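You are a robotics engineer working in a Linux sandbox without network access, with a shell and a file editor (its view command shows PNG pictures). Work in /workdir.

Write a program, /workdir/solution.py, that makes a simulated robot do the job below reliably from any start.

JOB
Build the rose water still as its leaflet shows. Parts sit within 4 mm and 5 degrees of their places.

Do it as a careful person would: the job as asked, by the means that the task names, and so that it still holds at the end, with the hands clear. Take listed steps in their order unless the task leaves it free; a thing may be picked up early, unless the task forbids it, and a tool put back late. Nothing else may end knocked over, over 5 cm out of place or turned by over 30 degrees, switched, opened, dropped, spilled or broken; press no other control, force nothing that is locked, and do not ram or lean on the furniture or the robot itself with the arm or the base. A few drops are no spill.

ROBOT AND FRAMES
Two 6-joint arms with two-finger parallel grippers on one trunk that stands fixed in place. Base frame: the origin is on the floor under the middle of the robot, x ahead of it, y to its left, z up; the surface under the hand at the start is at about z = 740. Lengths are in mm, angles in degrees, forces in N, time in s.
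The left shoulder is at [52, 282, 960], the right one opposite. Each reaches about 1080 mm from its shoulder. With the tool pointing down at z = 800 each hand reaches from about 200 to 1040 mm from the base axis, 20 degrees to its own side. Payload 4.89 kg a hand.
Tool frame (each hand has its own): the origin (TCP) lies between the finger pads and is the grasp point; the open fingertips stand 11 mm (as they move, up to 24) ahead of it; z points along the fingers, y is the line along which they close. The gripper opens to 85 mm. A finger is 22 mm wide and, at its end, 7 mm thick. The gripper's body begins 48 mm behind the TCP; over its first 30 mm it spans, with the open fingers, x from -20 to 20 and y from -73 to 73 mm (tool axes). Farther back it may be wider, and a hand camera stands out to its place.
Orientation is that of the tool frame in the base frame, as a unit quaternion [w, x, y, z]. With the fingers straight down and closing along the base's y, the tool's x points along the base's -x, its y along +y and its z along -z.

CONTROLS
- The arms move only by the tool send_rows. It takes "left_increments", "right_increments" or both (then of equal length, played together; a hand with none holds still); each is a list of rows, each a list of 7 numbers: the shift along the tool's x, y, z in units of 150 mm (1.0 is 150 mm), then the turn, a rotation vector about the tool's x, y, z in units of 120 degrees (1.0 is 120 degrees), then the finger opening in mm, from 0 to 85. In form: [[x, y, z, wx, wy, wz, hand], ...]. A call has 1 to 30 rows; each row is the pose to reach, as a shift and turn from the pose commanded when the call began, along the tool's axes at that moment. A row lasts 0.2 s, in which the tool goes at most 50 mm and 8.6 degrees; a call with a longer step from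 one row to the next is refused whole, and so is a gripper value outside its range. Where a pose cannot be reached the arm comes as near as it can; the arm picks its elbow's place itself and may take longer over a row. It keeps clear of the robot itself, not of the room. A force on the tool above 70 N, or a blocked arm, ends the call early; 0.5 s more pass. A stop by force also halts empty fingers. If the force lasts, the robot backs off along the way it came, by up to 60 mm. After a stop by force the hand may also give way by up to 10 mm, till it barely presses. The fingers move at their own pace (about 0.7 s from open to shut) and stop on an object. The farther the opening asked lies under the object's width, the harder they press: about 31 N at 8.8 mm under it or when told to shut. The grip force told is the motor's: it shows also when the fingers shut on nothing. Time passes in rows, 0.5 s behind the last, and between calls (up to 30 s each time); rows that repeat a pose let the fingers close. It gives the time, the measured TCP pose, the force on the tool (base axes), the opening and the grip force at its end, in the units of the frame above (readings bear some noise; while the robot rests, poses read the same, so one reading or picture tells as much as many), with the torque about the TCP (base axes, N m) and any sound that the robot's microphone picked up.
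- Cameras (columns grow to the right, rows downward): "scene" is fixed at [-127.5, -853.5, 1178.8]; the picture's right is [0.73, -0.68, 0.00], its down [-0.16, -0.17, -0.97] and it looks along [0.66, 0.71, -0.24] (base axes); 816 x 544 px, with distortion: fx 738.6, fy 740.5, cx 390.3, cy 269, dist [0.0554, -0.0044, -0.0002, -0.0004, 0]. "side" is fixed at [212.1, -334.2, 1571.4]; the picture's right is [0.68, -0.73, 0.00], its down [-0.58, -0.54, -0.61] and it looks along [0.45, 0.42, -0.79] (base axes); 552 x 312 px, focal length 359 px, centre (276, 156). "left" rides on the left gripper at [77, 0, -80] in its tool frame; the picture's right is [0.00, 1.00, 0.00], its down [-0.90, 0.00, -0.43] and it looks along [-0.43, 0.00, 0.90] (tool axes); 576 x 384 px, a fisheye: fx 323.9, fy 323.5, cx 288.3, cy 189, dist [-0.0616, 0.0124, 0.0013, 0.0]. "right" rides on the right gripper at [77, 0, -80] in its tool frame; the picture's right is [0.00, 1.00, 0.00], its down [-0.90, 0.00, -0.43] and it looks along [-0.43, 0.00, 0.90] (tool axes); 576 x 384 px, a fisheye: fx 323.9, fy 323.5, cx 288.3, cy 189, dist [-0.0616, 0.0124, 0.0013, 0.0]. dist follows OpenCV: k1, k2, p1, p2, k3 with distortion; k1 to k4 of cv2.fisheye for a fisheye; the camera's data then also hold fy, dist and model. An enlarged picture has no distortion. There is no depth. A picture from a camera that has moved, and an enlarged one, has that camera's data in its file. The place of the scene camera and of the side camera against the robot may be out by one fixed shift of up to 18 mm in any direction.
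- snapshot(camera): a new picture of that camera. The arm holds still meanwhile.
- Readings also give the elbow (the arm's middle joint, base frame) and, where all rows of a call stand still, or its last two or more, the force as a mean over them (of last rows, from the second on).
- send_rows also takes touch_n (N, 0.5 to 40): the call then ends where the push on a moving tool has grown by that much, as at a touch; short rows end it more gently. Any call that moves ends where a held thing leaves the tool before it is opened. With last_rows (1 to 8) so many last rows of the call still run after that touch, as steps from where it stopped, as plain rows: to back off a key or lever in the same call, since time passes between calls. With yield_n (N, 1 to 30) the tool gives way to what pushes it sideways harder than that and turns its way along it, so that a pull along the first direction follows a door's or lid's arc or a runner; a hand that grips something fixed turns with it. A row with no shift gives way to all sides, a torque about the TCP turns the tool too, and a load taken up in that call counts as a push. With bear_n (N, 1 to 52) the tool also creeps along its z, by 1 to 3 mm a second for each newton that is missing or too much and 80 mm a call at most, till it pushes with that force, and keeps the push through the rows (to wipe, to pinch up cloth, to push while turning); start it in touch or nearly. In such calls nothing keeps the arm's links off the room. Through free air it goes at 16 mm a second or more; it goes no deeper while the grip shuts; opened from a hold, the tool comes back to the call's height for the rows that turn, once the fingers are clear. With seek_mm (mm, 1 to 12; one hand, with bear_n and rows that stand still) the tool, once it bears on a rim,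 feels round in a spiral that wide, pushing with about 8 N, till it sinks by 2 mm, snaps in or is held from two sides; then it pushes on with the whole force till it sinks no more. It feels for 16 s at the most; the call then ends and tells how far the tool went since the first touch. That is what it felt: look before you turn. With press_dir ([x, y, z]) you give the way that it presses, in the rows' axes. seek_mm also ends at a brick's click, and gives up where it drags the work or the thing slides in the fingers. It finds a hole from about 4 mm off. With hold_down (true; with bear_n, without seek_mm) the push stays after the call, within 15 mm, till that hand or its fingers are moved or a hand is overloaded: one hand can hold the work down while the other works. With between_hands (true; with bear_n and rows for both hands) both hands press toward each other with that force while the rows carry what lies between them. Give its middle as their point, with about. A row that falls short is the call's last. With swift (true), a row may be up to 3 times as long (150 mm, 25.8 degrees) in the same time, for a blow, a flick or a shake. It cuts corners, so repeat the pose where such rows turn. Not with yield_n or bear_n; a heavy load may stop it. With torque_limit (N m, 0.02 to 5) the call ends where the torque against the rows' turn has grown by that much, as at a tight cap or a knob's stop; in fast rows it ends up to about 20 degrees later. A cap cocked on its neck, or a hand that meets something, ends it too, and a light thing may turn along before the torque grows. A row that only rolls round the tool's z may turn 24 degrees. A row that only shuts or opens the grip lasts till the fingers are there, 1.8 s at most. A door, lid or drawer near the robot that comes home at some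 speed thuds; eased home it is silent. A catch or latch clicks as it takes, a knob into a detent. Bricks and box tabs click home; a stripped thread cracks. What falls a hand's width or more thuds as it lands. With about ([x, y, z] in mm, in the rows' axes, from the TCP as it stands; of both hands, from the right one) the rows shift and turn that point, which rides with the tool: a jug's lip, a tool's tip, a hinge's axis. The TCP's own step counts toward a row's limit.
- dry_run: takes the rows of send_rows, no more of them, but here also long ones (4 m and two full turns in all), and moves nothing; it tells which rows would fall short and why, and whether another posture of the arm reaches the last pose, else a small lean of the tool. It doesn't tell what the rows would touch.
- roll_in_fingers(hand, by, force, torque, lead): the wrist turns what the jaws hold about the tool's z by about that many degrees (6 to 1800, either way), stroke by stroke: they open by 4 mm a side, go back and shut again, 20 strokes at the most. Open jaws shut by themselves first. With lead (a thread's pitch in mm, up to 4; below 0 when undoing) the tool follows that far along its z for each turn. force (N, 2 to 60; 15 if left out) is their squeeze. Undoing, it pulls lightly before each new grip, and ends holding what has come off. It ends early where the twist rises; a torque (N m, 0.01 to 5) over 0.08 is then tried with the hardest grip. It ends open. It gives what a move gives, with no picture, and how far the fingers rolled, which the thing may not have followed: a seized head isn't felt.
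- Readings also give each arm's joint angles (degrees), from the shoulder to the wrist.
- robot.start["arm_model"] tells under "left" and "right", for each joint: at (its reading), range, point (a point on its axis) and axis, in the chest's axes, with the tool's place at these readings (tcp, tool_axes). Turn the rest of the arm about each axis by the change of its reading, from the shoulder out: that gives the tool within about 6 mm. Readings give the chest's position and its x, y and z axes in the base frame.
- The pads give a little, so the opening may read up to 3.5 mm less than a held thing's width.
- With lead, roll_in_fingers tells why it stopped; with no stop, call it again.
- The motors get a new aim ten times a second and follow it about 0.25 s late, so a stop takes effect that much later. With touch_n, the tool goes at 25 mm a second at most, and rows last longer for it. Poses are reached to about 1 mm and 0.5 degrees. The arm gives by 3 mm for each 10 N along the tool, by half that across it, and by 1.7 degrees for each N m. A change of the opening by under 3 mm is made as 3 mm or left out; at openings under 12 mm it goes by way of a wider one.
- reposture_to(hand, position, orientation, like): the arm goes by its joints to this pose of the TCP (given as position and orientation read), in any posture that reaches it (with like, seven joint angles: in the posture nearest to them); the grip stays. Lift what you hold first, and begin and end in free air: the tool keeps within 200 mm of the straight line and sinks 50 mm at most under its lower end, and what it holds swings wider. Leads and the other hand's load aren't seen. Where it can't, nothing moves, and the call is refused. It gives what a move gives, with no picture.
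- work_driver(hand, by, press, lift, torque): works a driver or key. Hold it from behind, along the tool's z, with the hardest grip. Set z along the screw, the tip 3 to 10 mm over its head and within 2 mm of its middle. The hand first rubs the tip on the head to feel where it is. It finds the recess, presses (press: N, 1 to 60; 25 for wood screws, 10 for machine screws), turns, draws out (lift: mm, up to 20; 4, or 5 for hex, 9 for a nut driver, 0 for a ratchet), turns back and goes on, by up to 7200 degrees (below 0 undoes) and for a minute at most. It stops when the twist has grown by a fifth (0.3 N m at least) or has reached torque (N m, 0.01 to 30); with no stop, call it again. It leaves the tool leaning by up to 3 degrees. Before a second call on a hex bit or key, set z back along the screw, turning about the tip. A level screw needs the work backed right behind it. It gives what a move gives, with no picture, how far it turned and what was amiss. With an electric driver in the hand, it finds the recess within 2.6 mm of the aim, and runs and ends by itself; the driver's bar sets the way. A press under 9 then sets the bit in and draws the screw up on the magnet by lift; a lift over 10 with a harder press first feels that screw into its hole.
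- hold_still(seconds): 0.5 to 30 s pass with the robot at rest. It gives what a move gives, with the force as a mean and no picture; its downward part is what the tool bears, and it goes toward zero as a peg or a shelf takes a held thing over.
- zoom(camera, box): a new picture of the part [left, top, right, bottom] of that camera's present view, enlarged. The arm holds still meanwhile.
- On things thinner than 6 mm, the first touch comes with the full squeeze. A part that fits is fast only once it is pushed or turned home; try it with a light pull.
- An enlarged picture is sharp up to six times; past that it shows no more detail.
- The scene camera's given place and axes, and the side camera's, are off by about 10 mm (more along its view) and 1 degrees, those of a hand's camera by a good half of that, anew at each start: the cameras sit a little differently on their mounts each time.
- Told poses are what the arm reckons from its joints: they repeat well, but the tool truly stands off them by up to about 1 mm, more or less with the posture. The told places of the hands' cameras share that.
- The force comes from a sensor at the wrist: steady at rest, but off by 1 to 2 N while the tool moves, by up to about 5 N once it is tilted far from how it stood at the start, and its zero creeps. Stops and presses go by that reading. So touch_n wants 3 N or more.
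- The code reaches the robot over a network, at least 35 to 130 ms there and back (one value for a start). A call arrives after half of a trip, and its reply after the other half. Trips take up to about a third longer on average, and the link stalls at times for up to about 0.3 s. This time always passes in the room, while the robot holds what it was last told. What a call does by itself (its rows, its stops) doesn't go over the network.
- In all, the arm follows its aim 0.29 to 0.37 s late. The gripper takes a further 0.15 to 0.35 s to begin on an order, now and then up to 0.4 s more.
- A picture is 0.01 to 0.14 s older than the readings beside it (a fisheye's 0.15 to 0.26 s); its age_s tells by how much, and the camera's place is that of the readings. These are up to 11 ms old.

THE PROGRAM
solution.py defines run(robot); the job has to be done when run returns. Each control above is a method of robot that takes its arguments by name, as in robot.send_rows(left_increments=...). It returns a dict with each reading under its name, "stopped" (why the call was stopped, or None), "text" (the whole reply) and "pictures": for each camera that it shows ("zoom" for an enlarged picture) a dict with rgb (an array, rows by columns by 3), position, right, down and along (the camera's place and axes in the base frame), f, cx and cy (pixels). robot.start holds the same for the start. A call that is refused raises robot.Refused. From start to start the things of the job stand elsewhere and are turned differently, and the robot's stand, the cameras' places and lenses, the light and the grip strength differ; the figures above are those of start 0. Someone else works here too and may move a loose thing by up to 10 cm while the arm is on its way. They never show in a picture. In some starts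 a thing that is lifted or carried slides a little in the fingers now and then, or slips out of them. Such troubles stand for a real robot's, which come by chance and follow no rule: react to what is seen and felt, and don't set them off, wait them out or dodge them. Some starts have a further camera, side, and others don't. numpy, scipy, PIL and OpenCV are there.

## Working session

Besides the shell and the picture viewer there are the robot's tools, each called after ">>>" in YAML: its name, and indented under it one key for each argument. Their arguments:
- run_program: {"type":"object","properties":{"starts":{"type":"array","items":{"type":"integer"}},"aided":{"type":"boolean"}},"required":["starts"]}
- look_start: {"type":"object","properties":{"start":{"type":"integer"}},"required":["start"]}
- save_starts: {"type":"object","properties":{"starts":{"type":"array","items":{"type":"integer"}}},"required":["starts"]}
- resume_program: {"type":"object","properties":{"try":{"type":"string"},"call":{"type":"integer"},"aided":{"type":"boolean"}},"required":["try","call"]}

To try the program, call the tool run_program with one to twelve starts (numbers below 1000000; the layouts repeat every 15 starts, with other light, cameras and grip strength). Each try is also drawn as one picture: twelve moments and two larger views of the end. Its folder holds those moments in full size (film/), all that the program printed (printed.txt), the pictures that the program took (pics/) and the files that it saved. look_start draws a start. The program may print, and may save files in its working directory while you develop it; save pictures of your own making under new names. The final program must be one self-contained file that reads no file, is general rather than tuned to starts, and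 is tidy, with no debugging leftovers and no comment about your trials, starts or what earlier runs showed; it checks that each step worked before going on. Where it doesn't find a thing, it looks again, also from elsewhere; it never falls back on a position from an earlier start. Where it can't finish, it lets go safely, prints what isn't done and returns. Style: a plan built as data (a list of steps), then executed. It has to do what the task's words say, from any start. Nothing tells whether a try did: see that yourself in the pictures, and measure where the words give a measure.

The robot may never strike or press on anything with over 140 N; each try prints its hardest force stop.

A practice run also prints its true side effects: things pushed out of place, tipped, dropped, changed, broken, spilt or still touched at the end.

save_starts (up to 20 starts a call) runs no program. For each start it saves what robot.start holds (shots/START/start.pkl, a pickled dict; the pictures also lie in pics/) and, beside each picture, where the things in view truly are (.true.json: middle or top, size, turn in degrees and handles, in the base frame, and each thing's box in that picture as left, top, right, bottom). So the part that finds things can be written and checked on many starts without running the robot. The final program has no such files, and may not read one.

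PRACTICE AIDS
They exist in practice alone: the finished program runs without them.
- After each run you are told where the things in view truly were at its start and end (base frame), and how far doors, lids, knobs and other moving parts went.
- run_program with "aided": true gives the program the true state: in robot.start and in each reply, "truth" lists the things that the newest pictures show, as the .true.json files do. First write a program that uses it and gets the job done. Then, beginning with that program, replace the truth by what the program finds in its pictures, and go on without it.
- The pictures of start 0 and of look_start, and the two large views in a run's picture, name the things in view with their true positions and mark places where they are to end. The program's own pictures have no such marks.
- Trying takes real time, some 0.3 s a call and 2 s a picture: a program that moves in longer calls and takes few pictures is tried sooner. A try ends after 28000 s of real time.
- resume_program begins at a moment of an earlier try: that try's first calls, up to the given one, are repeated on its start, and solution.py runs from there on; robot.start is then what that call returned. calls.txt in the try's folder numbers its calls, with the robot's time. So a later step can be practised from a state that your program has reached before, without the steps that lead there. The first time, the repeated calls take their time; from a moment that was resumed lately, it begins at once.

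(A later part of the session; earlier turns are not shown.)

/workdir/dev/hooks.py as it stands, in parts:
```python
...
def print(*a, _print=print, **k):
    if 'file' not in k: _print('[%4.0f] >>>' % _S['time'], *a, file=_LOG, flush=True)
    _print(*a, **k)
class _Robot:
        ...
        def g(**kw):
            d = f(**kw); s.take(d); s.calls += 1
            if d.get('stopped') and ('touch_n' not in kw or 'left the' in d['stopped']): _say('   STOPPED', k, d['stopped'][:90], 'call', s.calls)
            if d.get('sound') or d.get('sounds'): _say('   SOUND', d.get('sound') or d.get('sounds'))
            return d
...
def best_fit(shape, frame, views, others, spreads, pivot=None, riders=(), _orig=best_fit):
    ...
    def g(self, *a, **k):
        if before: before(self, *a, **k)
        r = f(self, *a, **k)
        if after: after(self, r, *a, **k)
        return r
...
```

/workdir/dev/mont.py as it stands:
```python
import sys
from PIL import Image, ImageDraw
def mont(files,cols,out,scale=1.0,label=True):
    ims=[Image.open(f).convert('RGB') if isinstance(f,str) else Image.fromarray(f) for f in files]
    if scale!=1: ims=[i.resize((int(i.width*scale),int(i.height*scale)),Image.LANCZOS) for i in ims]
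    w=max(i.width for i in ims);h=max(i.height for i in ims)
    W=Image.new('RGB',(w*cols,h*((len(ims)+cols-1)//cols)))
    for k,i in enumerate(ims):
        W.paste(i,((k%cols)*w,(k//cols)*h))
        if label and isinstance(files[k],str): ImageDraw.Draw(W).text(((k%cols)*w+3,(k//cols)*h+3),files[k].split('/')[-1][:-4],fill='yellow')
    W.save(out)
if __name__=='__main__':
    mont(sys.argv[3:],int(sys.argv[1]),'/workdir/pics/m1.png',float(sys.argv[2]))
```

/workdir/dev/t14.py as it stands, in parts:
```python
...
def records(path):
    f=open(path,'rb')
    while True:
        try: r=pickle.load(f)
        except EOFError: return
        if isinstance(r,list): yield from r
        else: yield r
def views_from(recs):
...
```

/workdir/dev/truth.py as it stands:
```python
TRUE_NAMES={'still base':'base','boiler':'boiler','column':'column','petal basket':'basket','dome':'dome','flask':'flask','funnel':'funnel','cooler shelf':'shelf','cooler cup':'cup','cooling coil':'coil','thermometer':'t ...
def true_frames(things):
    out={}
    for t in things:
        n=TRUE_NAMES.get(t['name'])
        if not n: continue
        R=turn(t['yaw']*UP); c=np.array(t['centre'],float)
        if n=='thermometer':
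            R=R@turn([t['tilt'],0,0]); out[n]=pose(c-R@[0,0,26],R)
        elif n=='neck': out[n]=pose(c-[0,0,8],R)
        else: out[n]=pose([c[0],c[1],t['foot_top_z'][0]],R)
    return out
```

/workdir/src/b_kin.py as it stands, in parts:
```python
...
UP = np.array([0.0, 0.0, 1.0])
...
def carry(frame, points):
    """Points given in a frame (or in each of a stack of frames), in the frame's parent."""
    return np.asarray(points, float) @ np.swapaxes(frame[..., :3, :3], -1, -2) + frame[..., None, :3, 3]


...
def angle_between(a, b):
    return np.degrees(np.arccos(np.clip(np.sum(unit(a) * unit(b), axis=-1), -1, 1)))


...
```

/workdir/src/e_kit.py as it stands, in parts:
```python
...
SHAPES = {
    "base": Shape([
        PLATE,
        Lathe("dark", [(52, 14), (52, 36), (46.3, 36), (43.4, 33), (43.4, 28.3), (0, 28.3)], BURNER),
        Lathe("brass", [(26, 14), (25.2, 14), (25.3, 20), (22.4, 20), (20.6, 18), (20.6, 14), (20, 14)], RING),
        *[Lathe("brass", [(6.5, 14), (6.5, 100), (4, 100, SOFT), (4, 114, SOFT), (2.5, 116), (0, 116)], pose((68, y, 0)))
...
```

>>> run_program:
  starts: [16,18,19,17,20,21,22,24]
  aided: true

```text
start 16: the program ran to its end; ended at 653 s after 299 calls; force stops 0; side effects: none; picture: runs/015_start16/film.png
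truly, at the start (base frame, mm): still base middle [619.0, -12.0, 798.0], turned -88.0 degrees; boiler middle [524.0, 226.0, 772.0], turned 16.0 degrees; column middle [388.0, 299.0, 764.0], turned -59.0 degrees; petal basket middle [909.0, 219.0, 765.0], turned 144.0 degrees; dome middle [691.0, 401.0, 769.0], turned 66.0 degrees; flask middle [418.0, 29.0, 767.0], turned -21.0 degrees; funnel middle [493.0, -87.0, 755.0], turned -71.0 degrees; cooler shelf middle [679.0, -386.0, 756.0], turned -121.0 degrees; cooler cup middle [415.0, -151.0, 768.0], turned -44.0 degrees; cooling coil middle [708.0, -227.0, 804.0], turned -57.0 degrees; thermometer middle [549.0, -377.0, 750.0], turned -167.0 degrees; swan neck middle [687.0, 259.0, 798.0], turned -87.0 degrees; coil block middle [723.0, -251.0, 761.0], turned -57.0 degrees; neck block middle [687.0, 244.0, 765.0], turned -87.0 degrees; shelf rest middle [679.0, -386.0, 746.0], turned -121.0 degrees; still leaflet middle [903.0, -111.0, 873.0], turned -94.0 degrees
truly, at the end (base frame, mm): still base middle [619.0, -12.0, 798.0], turned -88.0 degrees; boiler middle [617.0, 50.0, 800.0], turned 1.0 degrees; column middle [618.0, 50.0, 849.0], turned -75.0 degrees; petal basket middle [618.0, 49.0, 861.0], turned 129.0 degrees; dome middle [618.0, 50.0, 894.0], turned 36.0 degrees; flask middle [622.0, -79.0, 781.0], turned -51.0 degrees; funnel middle [623.0, -79.0, 812.0], turned -87.0 degrees; cooler shelf middle [622.0, -80.0, 844.0], turned -88.0 degrees; cooler cup middle [621.0, -80.0, 869.0], turned -44.0 degrees; cooling coil middle [621.0, -79.0, 873.0], turned -41.0 degrees; thermometer middle [619.0, 51.0, 950.0], turned 135.0 degrees; swan neck middle [619.0, -15.0, 931.0], turned -89.0 degrees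; end cap middle [490.0, 615.0, 747.0], turned -90.0 degrees; bush middle [490.0, 670.0, 744.0], turned -90.0 degrees; small gear middle [565.0, 625.0, 749.0], turned -90.0 degrees; small gear middle [565.0, 700.0, 749.0], turned -90.0 degrees
The still is built.

start 18: the program ran to its end; ended at 489 s after 221 calls; force stops 0; side effects: none; picture: runs/015_start18/film.png
truly, at the start (base frame, mm): still base middle [875.0, 139.0, 798.0], turned -88.0 degrees; boiler middle [725.0, 301.0, 772.0], turned -96.0 degrees; column middle [842.0, 363.0, 764.0], turned 9.0 degrees; petal basket middle [883.0, 537.0, 765.0], turned -63.0 degrees; dome middle [793.0, 466.0, 769.0], turned -101.0 degrees; flask middle [657.0, -30.0, 767.0], turned -126.0 degrees; funnel middle [706.0, 78.0, 755.0], turned 7.0 degrees; cooler shelf middle [805.0, -199.0, 756.0], turned -101.0 degrees; cooler cup middle [613.0, 58.0, 768.0], turned -84.0 degrees; cooling coil middle [916.0, -78.0, 804.0], turned -88.0 degrees; thermometer middle [711.0, 161.0, 750.0], turned -130.0 degrees; swan neck middle [991.0, 449.0, 798.0], turned -90.0 degrees; shelf rest middle [805.0, -199.0, 746.0], turned -101.0 degrees; coil block middle [917.0, -106.0, 761.0], turned -88.0 degrees
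truly, at the end (base frame, mm): still base middle [875.0, 139.0, 798.0], turned -88.0 degrees; boiler middle [873.0, 201.0, 800.0], turned -96.0 degrees; column middle [610.0, -118.0, 769.0], turned 120.0 degrees; petal basket middle [883.0, 537.0, 765.0], turned -63.0 degrees; dome middle [793.0, 466.0, 769.0], turned -101.0 degrees; flask middle [878.0, 71.0, 782.0], turned -111.0 degrees; funnel middle [706.0, 78.0, 755.0], turned 7.0 degrees; cooler shelf middle [805.0, -199.0, 756.0], turned -101.0 degrees; cooler cup middle [613.0, 58.0, 768.0], turned -84.0 degrees; cooling coil middle [916.0, -78.0, 804.0], turned -88.0 degrees; thermometer middle [711.0, 161.0, 750.0], turned -130.0 degrees; swan neck middle [991.0, 449.0, 798.0], turned -90.0 degrees; tray middle [720.0, -635.0, 754.0], turned -90.0 degrees
Setback: the column slipped out of the fingers.
Setback: the column did not meet its seat as it should.
Setback: the still was not where it had been seen.
Setback: the column did not meet its seat as it should.
Setback: the column did not meet its seat as it should.
Setback: the column did not meet its seat as it should.
Setback: the still was not where it had been seen.
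Setback: the column did not meet its seat as it should.
Setback: the column did not meet its seat as it should.
Cannot go on: the column could not be fitted.
Not fitted: column, funnel, basket, dome, shelf, cup, coil, neck, thermometer.

start 19: the program ran to its end; ended at 782 s after 351 calls; force stops 0; side effects: none; picture: runs/015_start19/film.png
truly, at the start (base frame, mm): still base middle [763.0, 44.0, 798.0], turned 175.0 degrees; boiler middle [694.0, 271.0, 772.0], turned 69.0 degrees; column middle [635.0, 402.0, 764.0], turned -84.0 degrees; petal basket middle [915.0, 191.0, 765.0], turned -92.0 degrees; dome middle [816.0, 429.0, 769.0], turned -15.0 degrees; flask middle [544.0, -181.0, 767.0], turned 153.0 degrees; funnel middle [770.0, -198.0, 755.0], turned 157.0 degrees; cooler shelf middle [772.0, -301.0, 756.0], turned -57.0 degrees; cooler cup middle [776.0, -102.0, 768.0], turned -142.0 degrees; cooling coil middle [869.0, -115.0, 804.0], turned -83.0 degrees; thermometer middle [917.0, -240.0, 750.0], turned -15.0 degrees; swan neck middle [931.0, 355.0, 798.0], turned -85.0 degrees; drive gear middle [765.0, 595.0, 774.0], turned -90.0 degrees; neck block middle [933.0, 340.0, 765.0], turned -85.0 degrees; shelf rest middle [772.0, -301.0, 746.0], turned -57.0 degrees; end cap middle [690.0, 665.0, 747.0], turned -90.0 degrees
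truly, at the end (base frame, mm): still base middle [763.0, 44.0, 798.0], turned 175.0 degrees; boiler middle [825.0, 38.0, 800.0], turned 58.0 degrees; column middle [825.0, 39.0, 849.0], turned -115.0 degrees; petal basket middle [825.0, 39.0, 861.0], turned -110.0 degrees; dome middle [826.0, 39.0, 894.0], turned -46.0 degrees; flask middle [695.0, 50.0, 781.0], turned -162.0 degrees; funnel middle [696.0, 51.0, 812.0], turned -158.0 degrees; cooler shelf middle [695.0, 50.0, 844.0], turned -6.0 degrees; cooler cup middle [695.0, 50.0, 869.0], turned -127.0 degrees; cooling coil middle [696.0, 50.0, 873.0], turned -68.0 degrees; thermometer middle [826.0, 39.0, 950.0], turned 119.0 degrees; swan neck middle [761.0, 44.0, 931.0], turned 175.0 degrees; tray middle [670.0, -735.0, 754.0], turned -90.0 degrees; end cap middle [690.0, 665.0, 747.0], turned -90.0 degrees
Setback: the hand met something by the boiler.
The still is built.

start 17: the program ran to its end; ended at 686 s after 315 calls; force stops 0; side effects: none; picture: runs/015_start17/film.png
truly, at the start (base frame, mm): still base middle [616.0, -99.0, 798.0], turned 138.0 degrees; boiler middle [693.0, 176.0, 772.0], turned 42.0 degrees; column middle [736.0, 406.0, 764.0], turned -85.0 degrees; petal basket middle [635.0, 304.0, 765.0], turned 63.0 degrees; dome middle [732.0, 310.0, 769.0], turned -177.0 degrees; flask middle [525.0, 94.0, 767.0], turned 46.0 degrees; funnel middle [779.0, -308.0, 755.0], turned 13.0 degrees; cooler shelf middle [662.0, -319.0, 756.0], turned -64.0 degrees; cooler cup middle [908.0, -260.0, 768.0], turned 10.0 degrees; cooling coil middle [799.0, -120.0, 804.0], turned -65.0 degrees; thermometer middle [791.0, -369.0, 750.0], turned -5.0 degrees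; swan neck middle [883.0, 285.0, 798.0], turned -100.0 degrees; shelf rest middle [662.0, -319.0, 746.0], turned -64.0 degrees; coil block middle [811.0, -145.0, 761.0], turned -65.0 degrees; neck block middle [880.0, 270.0, 765.0], turned -100.0 degrees
truly, at the end (base frame, mm): still base middle [616.0, -99.0, 798.0], turned 138.0 degrees; boiler middle [663.0, -141.0, 800.0], turned 27.0 degrees; column middle [663.0, -140.0, 849.0], turned -130.0 degrees; petal basket middle [663.0, -139.0, 861.0], turned 32.0 degrees; dome middle [664.0, -140.0, 894.0], turned 152.0 degrees; flask middle [566.0, -52.0, 781.0], turned 77.0 degrees; funnel middle [566.0, -52.0, 812.0], turned 43.0 degrees; cooler shelf middle [566.0, -53.0, 844.0], turned -42.0 degrees; cooler cup middle [566.0, -52.0, 869.0], turned 41.0 degrees; cooling coil middle [567.0, -52.0, 873.0], turned -50.0 degrees; thermometer middle [664.0, -139.0, 950.0], turned 90.0 degrees; swan neck middle [616.0, -96.0, 931.0], turned 138.0 degrees; tray middle [620.0, -735.0, 754.0], turned -90.0 degrees; end cap middle [640.0, 665.0, 747.0], turned -90.0 degrees; bush middle [640.0, 720.0, 744.0], turned -90.0 degrees; drive gear middle [715.0, 595.0, 774.0], turned -90.0 degrees
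The still is built.

start 20: the program ran to its end; ended at 682 s after 313 calls; force stops 0; side effects: none; picture: runs/015_start20/film.png
truly, at the start (base frame, mm): still base middle [836.0, 6.0, 798.0], turned -84.0 degrees; boiler middle [655.0, 176.0, 772.0], turned -138.0 degrees; column middle [566.0, 375.0, 764.0], turned 104.0 degrees; petal basket middle [611.0, 47.0, 765.0], turned 78.0 degrees; dome middle [1030.0, 251.0, 769.0], turned 51.0 degrees; flask middle [673.0, -160.0, 767.0], turned -142.0 degrees; funnel middle [616.0, -47.0, 755.0], turned 144.0 degrees; cooler shelf middle [853.0, -373.0, 756.0], turned -117.0 degrees; cooler cup middle [645.0, -437.0, 768.0], turned 101.0 degrees; cooling coil middle [895.0, -178.0, 804.0], turned -97.0 degrees; thermometer middle [743.0, -325.0, 750.0], turned -63.0 degrees; swan neck middle [846.0, 305.0, 798.0], turned -95.0 degrees; neck block middle [845.0, 290.0, 765.0], turned -95.0 degrees; coil block middle [892.0, -206.0, 761.0], turned -97.0 degrees; shelf rest middle [853.0, -373.0, 746.0], turned -117.0 degrees; drive gear middle [765.0, 545.0, 774.0], turned -90.0 degrees
truly, at the end (base frame, mm): still base middle [836.0, 6.0, 798.0], turned -84.0 degrees; boiler middle [829.0, 68.0, 800.0], turned -138.0 degrees; column middle [829.0, 68.0, 849.0], turned 74.0 degrees; petal basket middle [829.0, 68.0, 861.0], turned 79.0 degrees; dome middle [829.0, 67.0, 894.0], turned 35.0 degrees; flask middle [844.0, -62.0, 781.0], turned -142.0 degrees; funnel middle [844.0, -61.0, 812.0], turned 144.0 degrees; cooler shelf middle [844.0, -62.0, 844.0], turned -84.0 degrees; cooler cup middle [843.0, -62.0, 869.0], turned 131.0 degrees; cooling coil middle [844.0,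 -62.0, 873.0], turned -82.0 degrees; thermometer middle [829.0, 67.0, 950.0], turned 151.0 degrees; swan neck middle [836.0, 2.0, 931.0], turned -83.0 degrees; end cap middle [690.0, 615.0, 747.0], turned -90.0 degrees; bush middle [690.0, 670.0, 744.0], turned -90.0 degrees; tray middle [670.0, -785.0, 754.0], turned -90.0 degrees
The still is built.

start 21: the program ran to its end; ended at 727 s after 345 calls; force stops 0; side effects: none; picture: runs/015_start21/film.png
truly, at the start (base frame, mm): still base middle [586.0, -172.0, 798.0], turned 175.0 degrees; boiler middle [518.0, 259.0, 772.0], turned 3.0 degrees; column middle [833.0, 117.0, 764.0], turned 11.0 degrees; petal basket middle [675.0, 293.0, 765.0], turned -82.0 degrees; dome middle [680.0, -9.0, 769.0], turned 125.0 degrees; flask middle [523.0, -292.0, 767.0], turned 165.0 degrees; funnel middle [895.0, -91.0, 755.0], turned -170.0 degrees; cooler shelf middle [687.0, -377.0, 756.0], turned -92.0 degrees; cooler cup middle [794.0, -4.0, 768.0], turned 63.0 degrees; cooling coil middle [782.0, -156.0, 804.0], turned -100.0 degrees; thermometer middle [894.0, -203.0, 750.0], turned 3.0 degrees; swan neck middle [859.0, 299.0, 798.0], turned -102.0 degrees; neck block middle [856.0, 285.0, 765.0], turned -102.0 degrees; drive gear middle [715.0, 545.0, 774.0], turned -90.0 degrees; shelf rest middle [687.0, -377.0, 746.0], turned -92.0 degrees; crank handle middle [790.0, 585.0, 755.0], turned -90.0 degrees
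truly, at the end (base frame, mm): still base middle [586.0, -172.0, 798.0], turned 175.0 degrees; boiler middle [648.0, -178.0, 800.0], turned -27.0 degrees; column middle [648.0, -178.0, 849.0], turned -5.0 degrees; petal basket middle [648.0, -178.0, 861.0], turned -112.0 degrees; dome middle [649.0, -178.0, 894.0], turned 110.0 degrees; flask middle [519.0, -165.0, 781.0], turned -135.0 degrees; funnel middle [519.0, -164.0, 812.0], turned -140.0 degrees; cooler shelf middle [519.0, -165.0, 844.0], turned -5.0 degrees; cooler cup middle [519.0, -165.0, 869.0], turned 62.0 degrees; cooling coil middle [519.0, -165.0, 873.0], turned -101.0 degrees; thermometer middle [650.0, -178.0, 950.0], turned 104.0 degrees; swan neck middle [585.0, -172.0, 931.0], turned 174.0 degrees; end cap middle [640.0, 615.0, 747.0], turned -90.0 degrees; bush middle [640.0, 670.0, 744.0], turned -90.0 degrees; tray middle [620.0, -785.0, 754.0], turned -90.0 degrees; small gear middle [715.0, 625.0, 749.0], turned -90.0 degrees
The still is built.

start 22: the program ran to its end; ended at 711 s after 346 calls; force stops 0; side effects: none; picture: runs/015_start22/film.png
truly, at the start (base frame, mm): still base middle [906.0, 135.0, 798.0], turned 85.0 degrees; boiler middle [732.0, 341.0, 772.0], turned -133.0 degrees; column middle [642.0, 458.0, 764.0], turned 97.0 degrees; petal basket middle [770.0, 190.0, 765.0], turned 48.0 degrees; dome middle [1107.0, 430.0, 769.0], turned 81.0 degrees; flask middle [702.0, 51.0, 767.0], turned -49.0 degrees; funnel middle [675.0, 158.0, 755.0], turned -146.0 degrees; cooler shelf middle [774.0, -104.0, 756.0], turned -73.0 degrees; cooler cup middle [1064.0, -162.0, 768.0], turned 141.0 degrees; cooling coil middle [892.0,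 -59.0, 804.0], turned -65.0 degrees; thermometer middle [620.0, 56.0, 750.0], turned -45.0 degrees; swan neck middle [928.0, 462.0, 798.0], turned -57.0 degrees; shelf rest middle [774.0, -104.0, 746.0], turned -73.0 degrees; coil block middle [904.0, -85.0, 761.0], turned -65.0 degrees; neck block middle [936.0, 449.0, 765.0], turned -57.0 degrees; drive gear middle [815.0, 695.0, 774.0], turned -90.0 degrees
truly, at the end (base frame, mm): still base middle [906.0, 135.0, 798.0], turned 85.0 degrees; boiler middle [901.0, 73.0, 800.0], turned -148.0 degrees; column middle [902.0, 73.0, 849.0], turned 67.0 degrees; petal basket middle [902.0, 72.0, 861.0], turned 48.0 degrees; dome middle [902.0, 73.0, 894.0], turned 96.0 degrees; flask middle [912.0, 203.0, 781.0], turned -34.0 degrees; funnel middle [912.0, 202.0, 812.0], turned -145.0 degrees; cooler shelf middle [913.0, 203.0, 844.0], turned -95.0 degrees; cooler cup middle [912.0, 203.0, 869.0], turned 156.0 degrees; cooling coil middle [913.0, 202.0, 873.0], turned -35.0 degrees; thermometer middle [903.0, 72.0, 950.0], turned 46.0 degrees; swan neck middle [908.0, 137.0, 931.0], turned 86.0 degrees; tray middle [720.0, -635.0, 754.0], turned -90.0 degrees
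Setback: the funnel is not where it was seen.
The still is built.

start 24: the program ran to its end; ended at 678 s after 308 calls; force stops 0; side effects: none; picture: runs/015_start24/film.png
truly, at the start (base frame, mm): still base middle [704.0, 199.0, 798.0], turned -179.0 degrees; boiler middle [662.0, 378.0, 772.0], turned 3.0 degrees; column middle [1017.0, 389.0, 764.0], turned 115.0 degrees; petal basket middle [626.0, 547.0, 765.0], turned -100.0 degrees; dome middle [760.0, 341.0, 769.0], turned -99.0 degrees; flask middle [844.0, 39.0, 767.0], turned -162.0 degrees; funnel middle [739.0, 49.0, 755.0], turned 165.0 degrees; cooler shelf middle [794.0, -242.0, 756.0], turned -98.0 degrees; cooler cup middle [617.0, -14.0, 768.0], turned -4.0 degrees; cooling coil middle [809.0, -58.0, 804.0], turned -82.0 degrees; thermometer middle [572.0, -162.0, 750.0], turned -125.0 degrees; swan neck middle [865.0, 420.0, 798.0], turned -90.0 degrees; coil block middle [813.0, -85.0, 761.0], turned -82.0 degrees; shelf rest middle [794.0, -242.0, 746.0], turned -98.0 degrees
truly, at the end (base frame, mm): still base middle [704.0, 199.0, 798.0], turned -179.0 degrees; boiler middle [767.0, 199.0, 800.0], turned -12.0 degrees; column middle [767.0, 200.0, 849.0], turned 115.0 degrees; petal basket middle [767.0, 200.0, 861.0], turned -130.0 degrees; dome middle [767.0, 200.0, 894.0], turned -99.0 degrees; flask middle [637.0, 197.0, 781.0], turned 153.0 degrees; funnel middle [638.0, 197.0, 812.0], turned 120.0 degrees; cooler shelf middle [637.0, 197.0, 844.0], turned 1.0 degrees; cooler cup middle [637.0, 197.0, 869.0], turned 11.0 degrees; cooling coil middle [638.0, 197.0, 873.0], turned -66.0 degrees; thermometer middle [768.0, 201.0, 950.0],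 turned 121.0 degrees; swan neck middle [703.0, 199.0, 931.0], turned -178.0 degrees; tray middle [620.0, -635.0, 754.0], turned -90.0 degrees; end cap middle [640.0, 765.0, 747.0], turned -90.0 degrees; drive gear middle [715.0, 695.0, 774.0], turned -90.0 degrees; bush middle [640.0, 820.0, 744.0], turned -90.0 degrees
The still is built.
```

```bash
cd /workdir && cut -c1-200 runs/015_start18/log.txt | sed -n 14,90p
```

```text
[ 173]    fit008 sight_load  flask  sup 0.61/0.64*/0.63 n211 d[-0.2 -0.1  1. ] a0.9 err [0.4 1.7 0.1] tilt 0
[ 173]    fit009 sight_seats base   sup 0.49*/0.49 n278 d[0.2 0.1 0. ] a0.0 err [ 0.1  1.2 -0.4] tilt 0
[ 180]    lower: 1.0 above, force [ 0.4 -0.1  0. ] call 77
[ 187]    fit010 sight_fitted flask  sup 0.62/0.65* n268 d[0.3 0.  2.1] a0.2 err [-0.1  1.3  0.2] tilt 0
[ 187] PICK column left cost 0.0 tilt 0 call 81 real 213
[ 195]    fit011 sight_part  column sup 0.55*/0.54 n228 d[ 0.1 -0.4  0. ] a0.0 err [-0.3  0.8 -1.4] tilt 0
[ 204]    fit012 sight_part  column sup 0.46*/0.46 n218 d[0.1 0.1 0. ] a0.0 err [-0.2  0.9 -1.4] tilt 0
[ 208]    held width 56.9 force [ 0.3  0.  -1.4]
[ 211]    STOPPED send_rows stopped in row 7 (left hand): the held thing left the tool; the commanded pose is now the  call 92
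[ 211] >>> Setback: the column slipped out of the fingers.
[ 211] LOCATE column call 92
[ 220]    fit013 inspect     column sup 0.02*/0.04 n449 d[ 2.8  2.3 -0. ] a0.0 err [ 14.6  46.5 135.7] tilt 0
[ 245]    finds014 column 5 views 0.43@840,298/89 0.28@841,297/90 0.16@839,295/90 0.15@840,301/180 0.15@841,295/90 truth [841.0, 298.0, 769.0] 90
[ 257]    fit015 inspect     column sup 0.49/0.63* n252 d[-0.2  0.1  1.1] a0.3 err [-0.4  0.8 -1. ] tilt 90
[ 257]    fit016 inspect     column sup 0.43/0.50* n222 d[-1.1 -6.6  1.2] a1.4 err [-1.1 -7.  -0.9] tilt 90
[ 257]    fit017 inspect     column sup 0.19/0.26* n226 d[ 0.7  2.3 -6.4] a0.5 err [-0.9 -0.2 -8.4] tilt 90
[ 257]    fit018 inspect     column sup 0.13/0.20* n297 d[-3.1 -2.4  6. ] a5.6 err [-4.   1.1 -0.4] tilt 174
[ 257]    fit019 inspect     column sup 0.16*/0.17 n276 d[-1.9  1.5 -0. ] a0.6 err [-1.3 -0.5 -2.1] tilt 90
[ 257]    fit020 inspect     column sup 0.11/0.15* n365 d[ 3.8  1.  -7.6] a1.5 err [ -2.3  -2.1 -14. ] tilt 2
[ 257]    LOCATED column err [-0.4  0.8 -1. ] tilt 90 z 1 true tilt 90
[ 257] PICK column left cost 1.3 tilt 21 call 115 real 264
[ 271]    fit021 sight_part  column sup 0.70*/0.70 n150 d[ 0.4 -0.  -0. ] a0.1 err [ 0.   0.8 -1. ] tilt 90
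[ 280]    fit022 sight_part  column sup 0.72*/0.72 n130 d[-0.4 -0.2 -0. ] a0.1 err [-0.4  0.6 -1. ] tilt 90
[ 284]    held width 56.9 force [-0.7  0.5 -1.5]
[ 295]    fit023 sight_load  column sup 0.73*/0.76/0.75 n130 d[ 0.4 -0.2  0.2] a0.5 err [-0.1  1.4 -1.1] tilt 0
[ 295]    fit024 sight_seats base   sup 0.26/0.29* n220 d[ 2.  -0.8  0. ] a0.9 err [ 2.2  0.4 -0.4] tilt 0
[ 300]    lower: 8.1 above, force [-3.  -4.9  2.4] call 133
[ 302] >>> Setback: the column did not meet its seat as it should.
[ 307]    fit025 sight_load  column sup 0.75*/0.75/0.76 n130 d[-0.2  0.2  0.3] a0.1 err [ 0.3  1.5 -0.6] tilt 1
[ 307]    fit026 sight_seats base   sup 0.14*/0.17 n132 d[1.1 0.  0. ] a0.2 err [ 3.2  0.4 -0.4] tilt 0
[ 307] LOCATE base call 138
[ 336]    finds027 base 5 views 0.31@874,140/0 0.08@874,140/0 0.06@888,10/0 0.04@847,129/0 0.04@878,27/0 truth [875.0, 139.0, 798.0] 0
[ 351]    fit028 inspect     base   sup 0.40* n1803 d[0.4 0.3 0. ] a0.1 err [ 0.3  1.4 -0.4] tilt 0
[ 351]    fit029 inspect     base   sup 0.12* n1765 d[ 0.4  0.3 -0. ] a0.0 err [ 0.3  1.5 -0.4] tilt 0
[ 351]    LOCATED base err [ 0.3  1.4 -0.4] tilt 0 z 2 true tilt 0
[ 351] >>> Setback: the still was not where it had been seen.
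[ 357]    fit030 sight_load  column sup 0.71/0.75*/0.75 n129 d[-0.6  0.6 -0.6] a1.8 err [ 0.3  1.3 -0.6] tilt 2
[ 357]    fit031 sight_seats base   sup 0.26/0.31* n213 d[ 4.2 -3.8 -0. ] a0.8 err [ 4.5 -2.4 -0.4] tilt 0
[ 361]    fit032 sight_load  column sup 0.74*/0.74/0.75 n128 d[-0.   0.1 -0.3] a0.1 err [ 0.5  0.9 -0.2] tilt 0
[ 361]    fit033 sight_seats base   sup 0.41*/0.40 n235 d[0.8 0.1 0. ] a0.4 err [ 5.3 -2.3 -0.4] tilt 0
[ 364]    lower: 8.6 above, force [-2.5 -5.2  1.8] call 163
[ 366] >>> Setback: the column did not meet its seat as it should.
[ 368]    fit034 sight_load  column sup 0.75*/0.76/0.75 n129 d[-0.1 -0.4  0.3] a0.2 err [ 0.4  0.9 -0.5] tilt 0
[ 368]    fit035 sight_seats base   sup 0.43*/0.42 n238 d[ 0.4 -0.4  0. ] a0.2 err [ 5.6 -2.7 -0.4] tilt 0
[ 371]    lower: 8.8 above, force [-3.2 -4.4  1.1] call 167
[ 373] >>> Setback: the column did not meet its seat as it should.
[ 377]    fit036 sight_load  column sup 0.78*/0.79/0.78 n128 d[-0.2  0.1 -0.2] a0.0 err [-0.2  0.6 -0.7] tilt 0
[ 377]    fit037 sight_seats base   sup 0.30*/0.32 n331 d[ 0.5 -1.4  0. ] a0.4 err [ 6.1 -4.1 -0.4] tilt 0
[ 382]    lower: 8.6 above, force [-2.7 -5.6  2.4] call 173
[ 384] >>> Setback: the column did not meet its seat as it should.
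[ 389]    fit038 sight_load  column sup 0.74*/0.75/0.74 n129 d[-0.2  0.2  0.3] a0.2 err [ 0.1  0.9 -0.6] tilt 0
[ 389]    fit039 sight_seats base   sup 0.20/0.26* n149 d[-3.6  5.9  0. ] a1.4 err [ 2.5  1.8 -0.4] tilt 0
[ 389] LOCATE base call 177
[ 416]    finds040 base 5 views 0.34@875,140/0 0.14@879,4/0 0.09@874,140/0 0.07@880,10/0 0.05@873,179/0 truth [875.0, 139.0, 798.0] 0
[ 434]    fit041 inspect     base   sup 0.40* n1803 d[0.2 0.1 0. ] a0.1 err [ 0.3  1.5 -0.4] tilt 0
[ 434]    fit042 inspect     base   sup 0.12* n1765 d[ 0.4 -0.  -0. ] a0.1 err [ 0.3  1.7 -0.4] tilt 0
[ 434]    LOCATED base err [ 0.3  1.5 -0.4] tilt 0 z 2 true tilt 0
[ 434] >>> Setback: the still was not where it had been seen.
[ 441]    fit043 sight_load  column sup 0.73/0.76*/0.76 n132 d[-0.2  0.1 -1.3] a2.3 err [-0.4  1.3 -0.8] tilt 3
[ 441]    fit044 sight_seats base   sup 0.37*/0.37 n230 d[ 0.9 -1.7  0. ] a0.1 err [ 1.2 -0.2 -0.4] tilt 0
[ 446]    lower: 8.6 above, force [-3.4 -4.7  1.7] call 201
[ 448] >>> Setback: the column did not meet its seat as it should.
[ 452]    fit045 sight_load  column sup 0.73*/0.76/0.75 n131 d[-0.  -0.1  0.2] a0.1 err [-0.1  1.5 -0.3] tilt 1
[ 452]    fit046 sight_seats base   sup 0.37/0.44* n164 d[2.9 1.7 0. ] a1.1 err [ 4.1  1.5 -0.4] tilt 0
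[ 456]    fit047 sight_load  column sup 0.75*/0.76/0.75 n132 d[-0.1  0.2  0.1] a0.1 err [-0.5  1.5 -0.4] tilt 0
[ 456]    fit048 sight_seats base   sup 0.44*/0.42 n161 d[0.8 0.4 0. ] a0.1 err [ 4.9  1.9 -0.4] tilt 0
[ 459]    lower: 9.0 above, force [-3.3 -2.7  2. ] call 209
[ 461] >>> Setback: the column did not meet its seat as it should.
[ 461] >>> Cannot go on: the column could not be fitted.
[ 461] PUT DOWN call 210
[ 471]    fit049 sight_load  column sup 0.78*/0.78/0.78 n131 d[-0.1  0.1 -0.1] a0.1 err [-0.1  1.  -0.9] tilt 90
[ 475]    lower: 1.2 above, force [ 0.6 -0.5  1.1] call 216
[ 489] >>> Not fitted: column, funnel, basket, dome, shelf, cup, coil, neck, thermometer.
[ 489] end real 528 cpu 52 mem 268
```

```bash
cd /workdir && grep -B6 -A12 ">>> Setback" runs/015_start19/log.txt | cut -c1-200;  grep -B3 -A10 ">>> Setback" runs/015_start22/log.txt | cut -c1-200; tail -qn1 runs/015_*/log.txt
```

```text
[  79]    finds001 flask 14 views 0.26@542,-179/0 0.20@1042,189/0 0.12@761,595/0 0.10@1006,86/0 0.10@1017,183/0 truth [544.0, -181.0, 767.0] 0
[  79] surveyed: table 739.6 missing [] clutter 12004 /workdir/runs/015_start19
[  79] PICK boiler left cost 0.0 tilt 0 call 42 real 137
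[ 114]    fit002 sight_part  boiler sup 0.49*/0.49 n311 d[ 0.3 -0.3  0. ] a0.0 err [0.7 0.3 0.1] tilt 0
[ 125] >>> Setback: the hand met something by the boiler.
[ 125] LOCATE boiler call 50
[ 135]    fit003 inspect     boiler sup 0.03*/0.03 n620 d[ 0.3  3.9 -0. ] a0.0 err [17.  64.2 -0.9] tilt 0
[ 164]    finds004 boiler 5 views 0.47@678,210/0 0.11@669,214/89 0.09@657,213/90 0.09@671,222/90 0.08@658,217/90 truth [678.0, 211.0, 773.0] 0
[ 175]    fit005 inspect     boiler sup 0.42/0.73* n590 d[-0.4  0.1  1.1] a0.1 err [-0.1 -0.5  0.2] tilt 0
[ 175]    fit006 inspect     boiler sup 0.08*/0.09 n458 d[ 3.1 -2.7 -0. ] a0.3 err [-5.2  1.   9.4] tilt 90
[ 175]    fit007 inspect     boiler sup 0.09*/0.12 n336 d[ 0.7 -5.4 -0. ] a1.4 err [-20.   -3.4   9.4] tilt 90
[ 175]    fit008 inspect     boiler sup 0.09/0.12* n345 d[ 8.  -3.3 -1.6] a3.0 err [1.9 8.6 7.8] tilt 87
[ 175]    fit009 inspect     boiler sup 0.09*/0.10 n545 d[1.5 4.5 0. ] a3.7 err [-18.   11.1   9.4] tilt 90
[ 175]    LOCATED boiler err [-0.1 -0.5  0.2] tilt 0 z 1 true tilt 0
[ 175] PICK boiler left cost 0.0 tilt 0 call 76 real 196
[ 183]    fit010 sight_part  boiler sup 0.72*/0.72 n311 d[-0.4 -0.1 -0. ] a0.0 err [-0.5 -0.6  0.2] tilt 0
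[ 192]    fit011 sight_part  boiler sup 0.66*/0.66 n281 d[ 0.3  0.2 -0. ] a0.0 err [-0.3 -0.4  0.2] tilt 0
[ 225] PICK funnel left cost 0.0 tilt 0 call 105 real 250
[ 232]    fit016 sight_part  funnel sup 0.67*/0.67 n116 d[-0.2  0.3  0. ] a0.0 err [ 1.  -0.1 -0.5] tilt 0
[ 240]    fit017 sight_part  funnel sup 0.01/0.04* n121 d[1.  8.1 0. ] a0.0 err [ -7.  -52.9  -0.5] tilt 0
[ 244] >>> Setback: the funnel is not where it was seen.
[ 244] LOCATE funnel call 114
[ 253]    fit018 inspect     funnel sup 0.04*/0.05 n257 d[1.5 4.4 0. ] a0.0 err [ -6.5 -56.7  -0.5] tilt 0
[ 277]    finds019 funnel 5 views 0.44@684,218/0 0.20@697,221/65 0.18@691,222/180 0.17@696,215/65 0.15@685,231/65 truth [684.0, 219.0, 755.0] 0
[ 287]    fit020 inspect     funnel sup 0.48/0.80* n256 d[-0.2  0.3  0.7] a0.1 err [-0.1  0.1  0.2] tilt 0
[ 287]    fit021 inspect     funnel sup 0.16/0.19* n275 d[-2.4  0.4  1.5] a6.9 err [10.6  3.4 -1.6] tilt 60
[ 287]    fit022 inspect     funnel sup 0.22/0.25* n189 d[-0.1 -2.7  1.6] a1.3 err [7.8 0.5 1.1] tilt 179
[ 287]    fit023 inspect     funnel sup 0.17/0.21* n237 d[-0.9  1.4 -3.4] a9.1 err [11.3 -2.1 -6.5] tilt 57
[ 287]    fit024 inspect     funnel sup 0.15/0.19* n262 d[-0.8 -2.3  7.9] a1.5 err [ 0.8 10.6  4.8] tilt 65
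[ 287]    fit025 inspect     funnel sup 0.13/0.21* n226 d[0.4 1.3 5. ] a8.4 err [-0.9 -3.3  1.9] tilt 59
[ 287]    LOCATED funnel err [-0.1  0.1  0.2] tilt 0 z 1 true tilt 0
[ 653] end real 743 cpu 56 mem 266
[ 686] end real 816 cpu 57 mem 268
[ 489] end real 528 cpu 52 mem 268
[ 782] end real 904 cpu 63 mem 267
[ 682] end real 816 cpu 55 mem 268
[ 727] end real 980 cpu 58 mem 267
[ 710] end real 852 cpu 56 mem 268
[ 678] end real 824 cpu 54 mem 268
```

```bash
cd /workdir && rm -f pics/m1.png; python3 dev/mont.py 3 0.8 runs/015_start18/fit024* runs/015_start18/fit026* runs/015_start18/fit031* runs/015_start18/fit033* runs/015_start18/fit044* runs/015_start18/fit046*; ls pics/m1.png
```

```text
pics/m1.png
```

View /workdir/pics/m1.png

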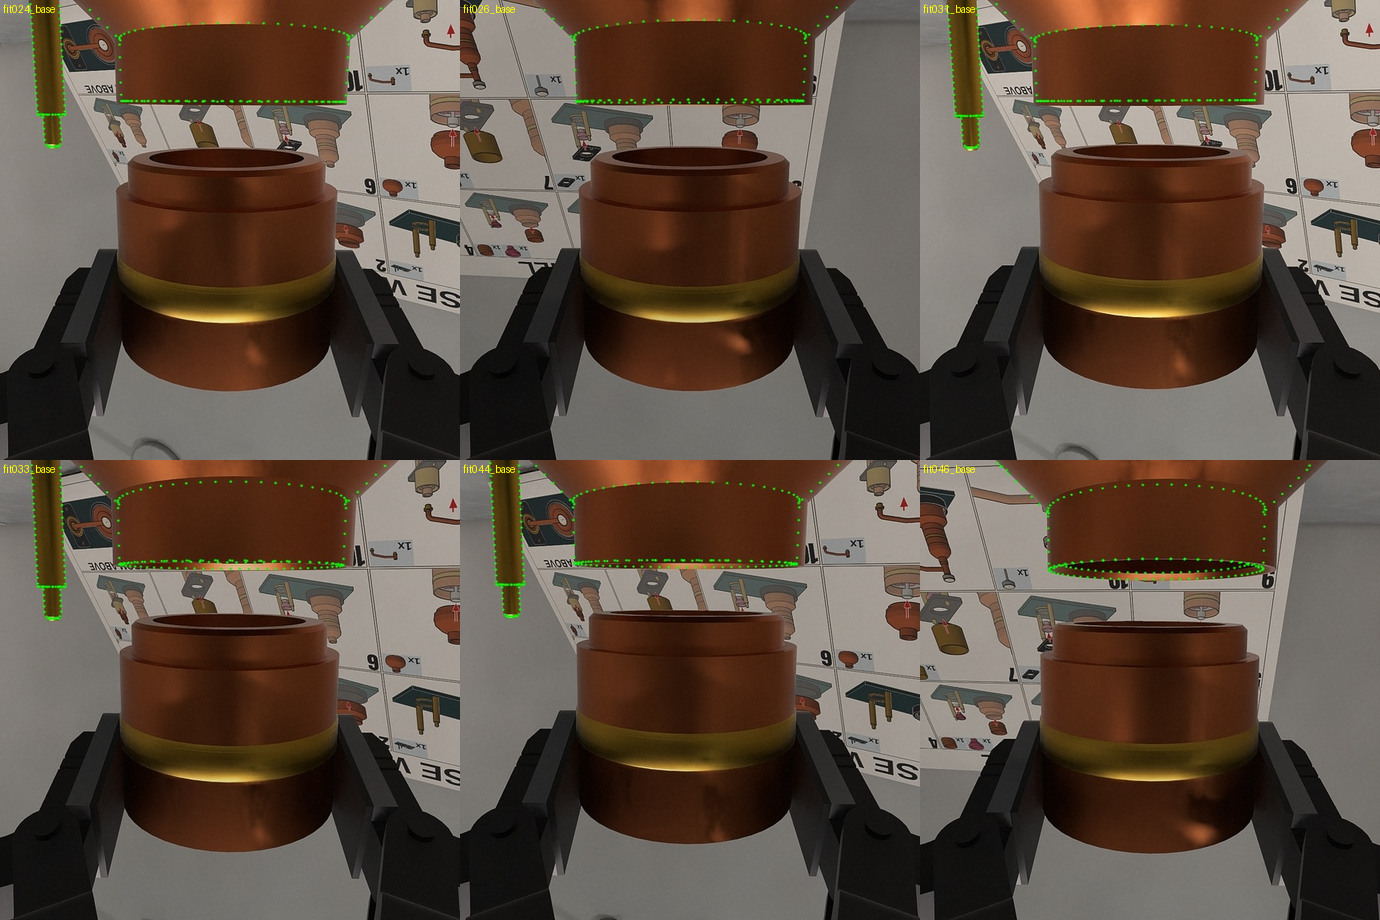

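```bash
cd /workdir && cat dev/t14.py dev/common.py dev/stats.py | head -90
```

```text
exec(open('dev/common.py').read())
def records(path):
    f=open(path,'rb')
    while True:
        try: r=pickle.load(f)
        except EOFError: return
        if isinstance(r,list): yield from r
        else: yield r
def views_from(recs):
    out=[]
    for r in recs:
        a=FakeArm(r['hand']); a.tool=r['tool']; a.width=r['width']; a.mount=r['mount']; a.load=Load(*r['load'][:2],None) if r['load'] else None
        p=dict(r['pic'])
        if 'jpg' in p: p['rgb']=cv2.imdecode(p['jpg'],1)
        out.append((Wide if p.get("model")=="fisheye" else View)(p,a,a.load)); out[-1].rgb=p['rgb']
    return out
import pickle,json,glob,sys,time,os
for _f in sorted(glob.glob('/workdir/src/*.py')): exec(compile(open(_f).read(),_f,'exec'))
np.set_printoptions(suppress=True,precision=2,linewidth=200)
sys.path.insert(0,'/workdir/dev')
from mont import mont
exec(open('/workdir/dev/truth.py').read())
def truth_of(start):
    T={}
    for f in glob.glob(f'/workdir/shots/{start%15}/pics/*.true.json'):
        for t in json.load(open(f))['things']: T[t['name']]=t
    return true_frames(T.values())
def draw(view,placed,scale=1,others=()):
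    im=cv2.resize(view.rgb,None,fx=scale,fy=scale,interpolation=cv2.INTER_CUBIC)
    for shape,frame in placed:
        P,T=view.outline(shape,frame,[p for p in list(placed)+list(others) if p[0] is not shape])
        for u in view.project(P):
            cv2.circle(im,tuple(np.round(((u+.5)*scale-.5)*16).astype(int)),12,(0,255,0),-1,cv2.LINE_AA,4)
    return im
class FakeArm:
    def __init__(s,hand): s.hand=hand; s.mount=np.eye(4)
def views_of(path,key='full',arms=None,keep=lambda l:True):
    L=pickle.load(open(path,'rb')); arms=arms or {h:FakeArm(h) for h in('left','right')}; out=[]
    for l in L:
        if not keep(l) or l.get(key) is None: continue
        a=arms[l['hand']]; a.tool=l['tool']; a.width=min(l.get('width',85),85); v=View(l[key],a); v.log=l; out.append(v)
    return arms,out
import re,glob,sys,numpy as np,collections
D=collections.defaultdict(list)
for pat in sys.argv[1:]:
  for p in glob.glob(f'runs/{pat}_start*/log.txt'):
    for l in open(p):
        m=re.search(r'fit\d+ (\w+)\s+(\w+)\s+sup (\S+) n(\d+) d\[(.*?)\] a(\S+)(?: err \[(.*?)\])?',l)
        if m:
            sup=[float(x.strip('*')) for x in m[3].split('/') if '*' in x][0]
            D[m[1],m[2]].append([sup,int(m[4]),*map(float,m[5].split()),float(m[6])])
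for k in sorted(D):
    a=np.array(D[k]); s=np.sort(a[:,0])
    print('%-12s%-7s n%3d sup %s med %.2f cnt>=%3d | dxy max %.1f dz %.1f..%.1f..%.1f ang max %.1f'%(*k,len(a),' '.join('%.2f'%x for x in s[:4]),np.median(s),a[:,1].min(),np.hypot(a[:,2],a[:,3]).max(),a[:,4].min(),np.median(a[:,4]),a[:,4].max(),a[:,5].max()))
```

```bash
cd /workdir && cat > dev/t21.py <<'E'
exec(open('dev/t14.py').read())
rows=[]
for p in sorted(glob.glob('runs/015_start*/log.pkl'))[int(sys.argv[1])::2]:
    prev=None
    for r in records(p):
        if r['who']=='sight_load': prev=r
        if r['who']!='sight_seats': continue
        v=views_from(r['views']); others=[(SHAPES[n],f) for n,f in r['others']]; riders=[(SHAPES[n],f) for n,f in r['riders']]
        name=prev['name']; le=carry(prev['found'][0],[SHAPES[name].middle])[0]-prev['truth']['centre']
        elev=90-angle_between(v[0].eye-prev['found'][0][:3,3],UP)
        out=[]
        for z in (0,0.7,1.5):
            f=best_fit(SHAPES['base'],r['frame'],v,others,[(1,1,z,0,0,.4),(5,5,z,0,0,3)],riders=riders)
            e=carry(f.frame,[SHAPES['base'].middle])[0]-r['truth']['centre']
            out+=[f.support,*(e-le)[:2],(f.frame-r['frame'])[2,3]]
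        rows.append([elev,*out])
        if 'start18' in p and r['n']>20 or out[0]<0.36: print(p[9:16],r['n'],name[:6],np.array(rows[-1]))
rows=np.array(rows); g=rows[rows[:,0]>15]
for i in range(3): print('sup',g[:,1+4*i].mean().round(2),g[:,1+4*i].min().round(2),'rel rms',np.sqrt((g[:,2+4*i:4+4*i]**2).sum(1).mean()).round(2),'max',np.hypot(*g[:,2+4*i:4+4*i].T).max().round(1))
E
(python3 dev/t21.py 0 > /tmp/a.txt &  python3 dev/t21.py 1 > /tmp/b.txt; wait); cat /tmp/a.txt /tmp/b.txt
```

```text
start18 24 column [-7.07  0.29  2.21 -1.01  0.    0.71  0.07 -0.03  0.72  0.7   0.1  -0.07  0.72]
start18 26 column [-5.97  0.14  2.95 -1.1   0.    0.71  0.18 -0.15  0.94  0.71  0.16 -0.16  0.94]
start18 31 column [-6.21  0.31  4.19 -3.7  -0.    0.71 -0.16 -0.08  1.06  0.7  -0.15 -0.07  1.07]
start18 33 column [-4.81  0.41  4.73 -3.22  0.    0.68 -0.12  0.37  0.62  0.68 -0.09  0.39  0.62]
start18 35 column [-4.29  0.43  5.21 -3.65  0.    0.68 -0.12  0.09  0.66  0.68 -0.2   0.14  0.66]
start18 37 column [-4.27  0.3   6.33 -4.71  0.    0.54 -0.2   1.07  0.81  0.57 -0.21  1.07  0.82]
start18 39 column [-4.43  0.26  2.43  0.82  0.    0.71 -0.25  1.39  0.81  0.71 -0.28  1.39  0.82]
start18 44 column [-4.35  0.37  1.57 -1.47  0.    0.67 -0.15  0.58  0.66  0.67 -0.16  0.57  0.67]
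start18 46 column [-1.24  0.44  4.23  0.04  0.    0.72 -0.44  1.14  0.76  0.72 -0.49  1.14  0.78]
start18 48 column [-1.97  0.44  5.38  0.47  0.    0.77 -0.52  1.35  0.86  0.77 -0.52  1.34  0.88]
sup 0.55 0.39 rel rms 0.84 max 1.7
sup 0.57 0.4 rel rms 0.77 max 1.6
sup 0.57 0.4 rel rms 0.77 max 1.8
sup 0.54 0.41 rel rms 0.91 max 2.3
sup 0.56 0.43 rel rms 0.82 max 1.9
sup 0.57 0.43 rel rms 0.81 max 1.8
```

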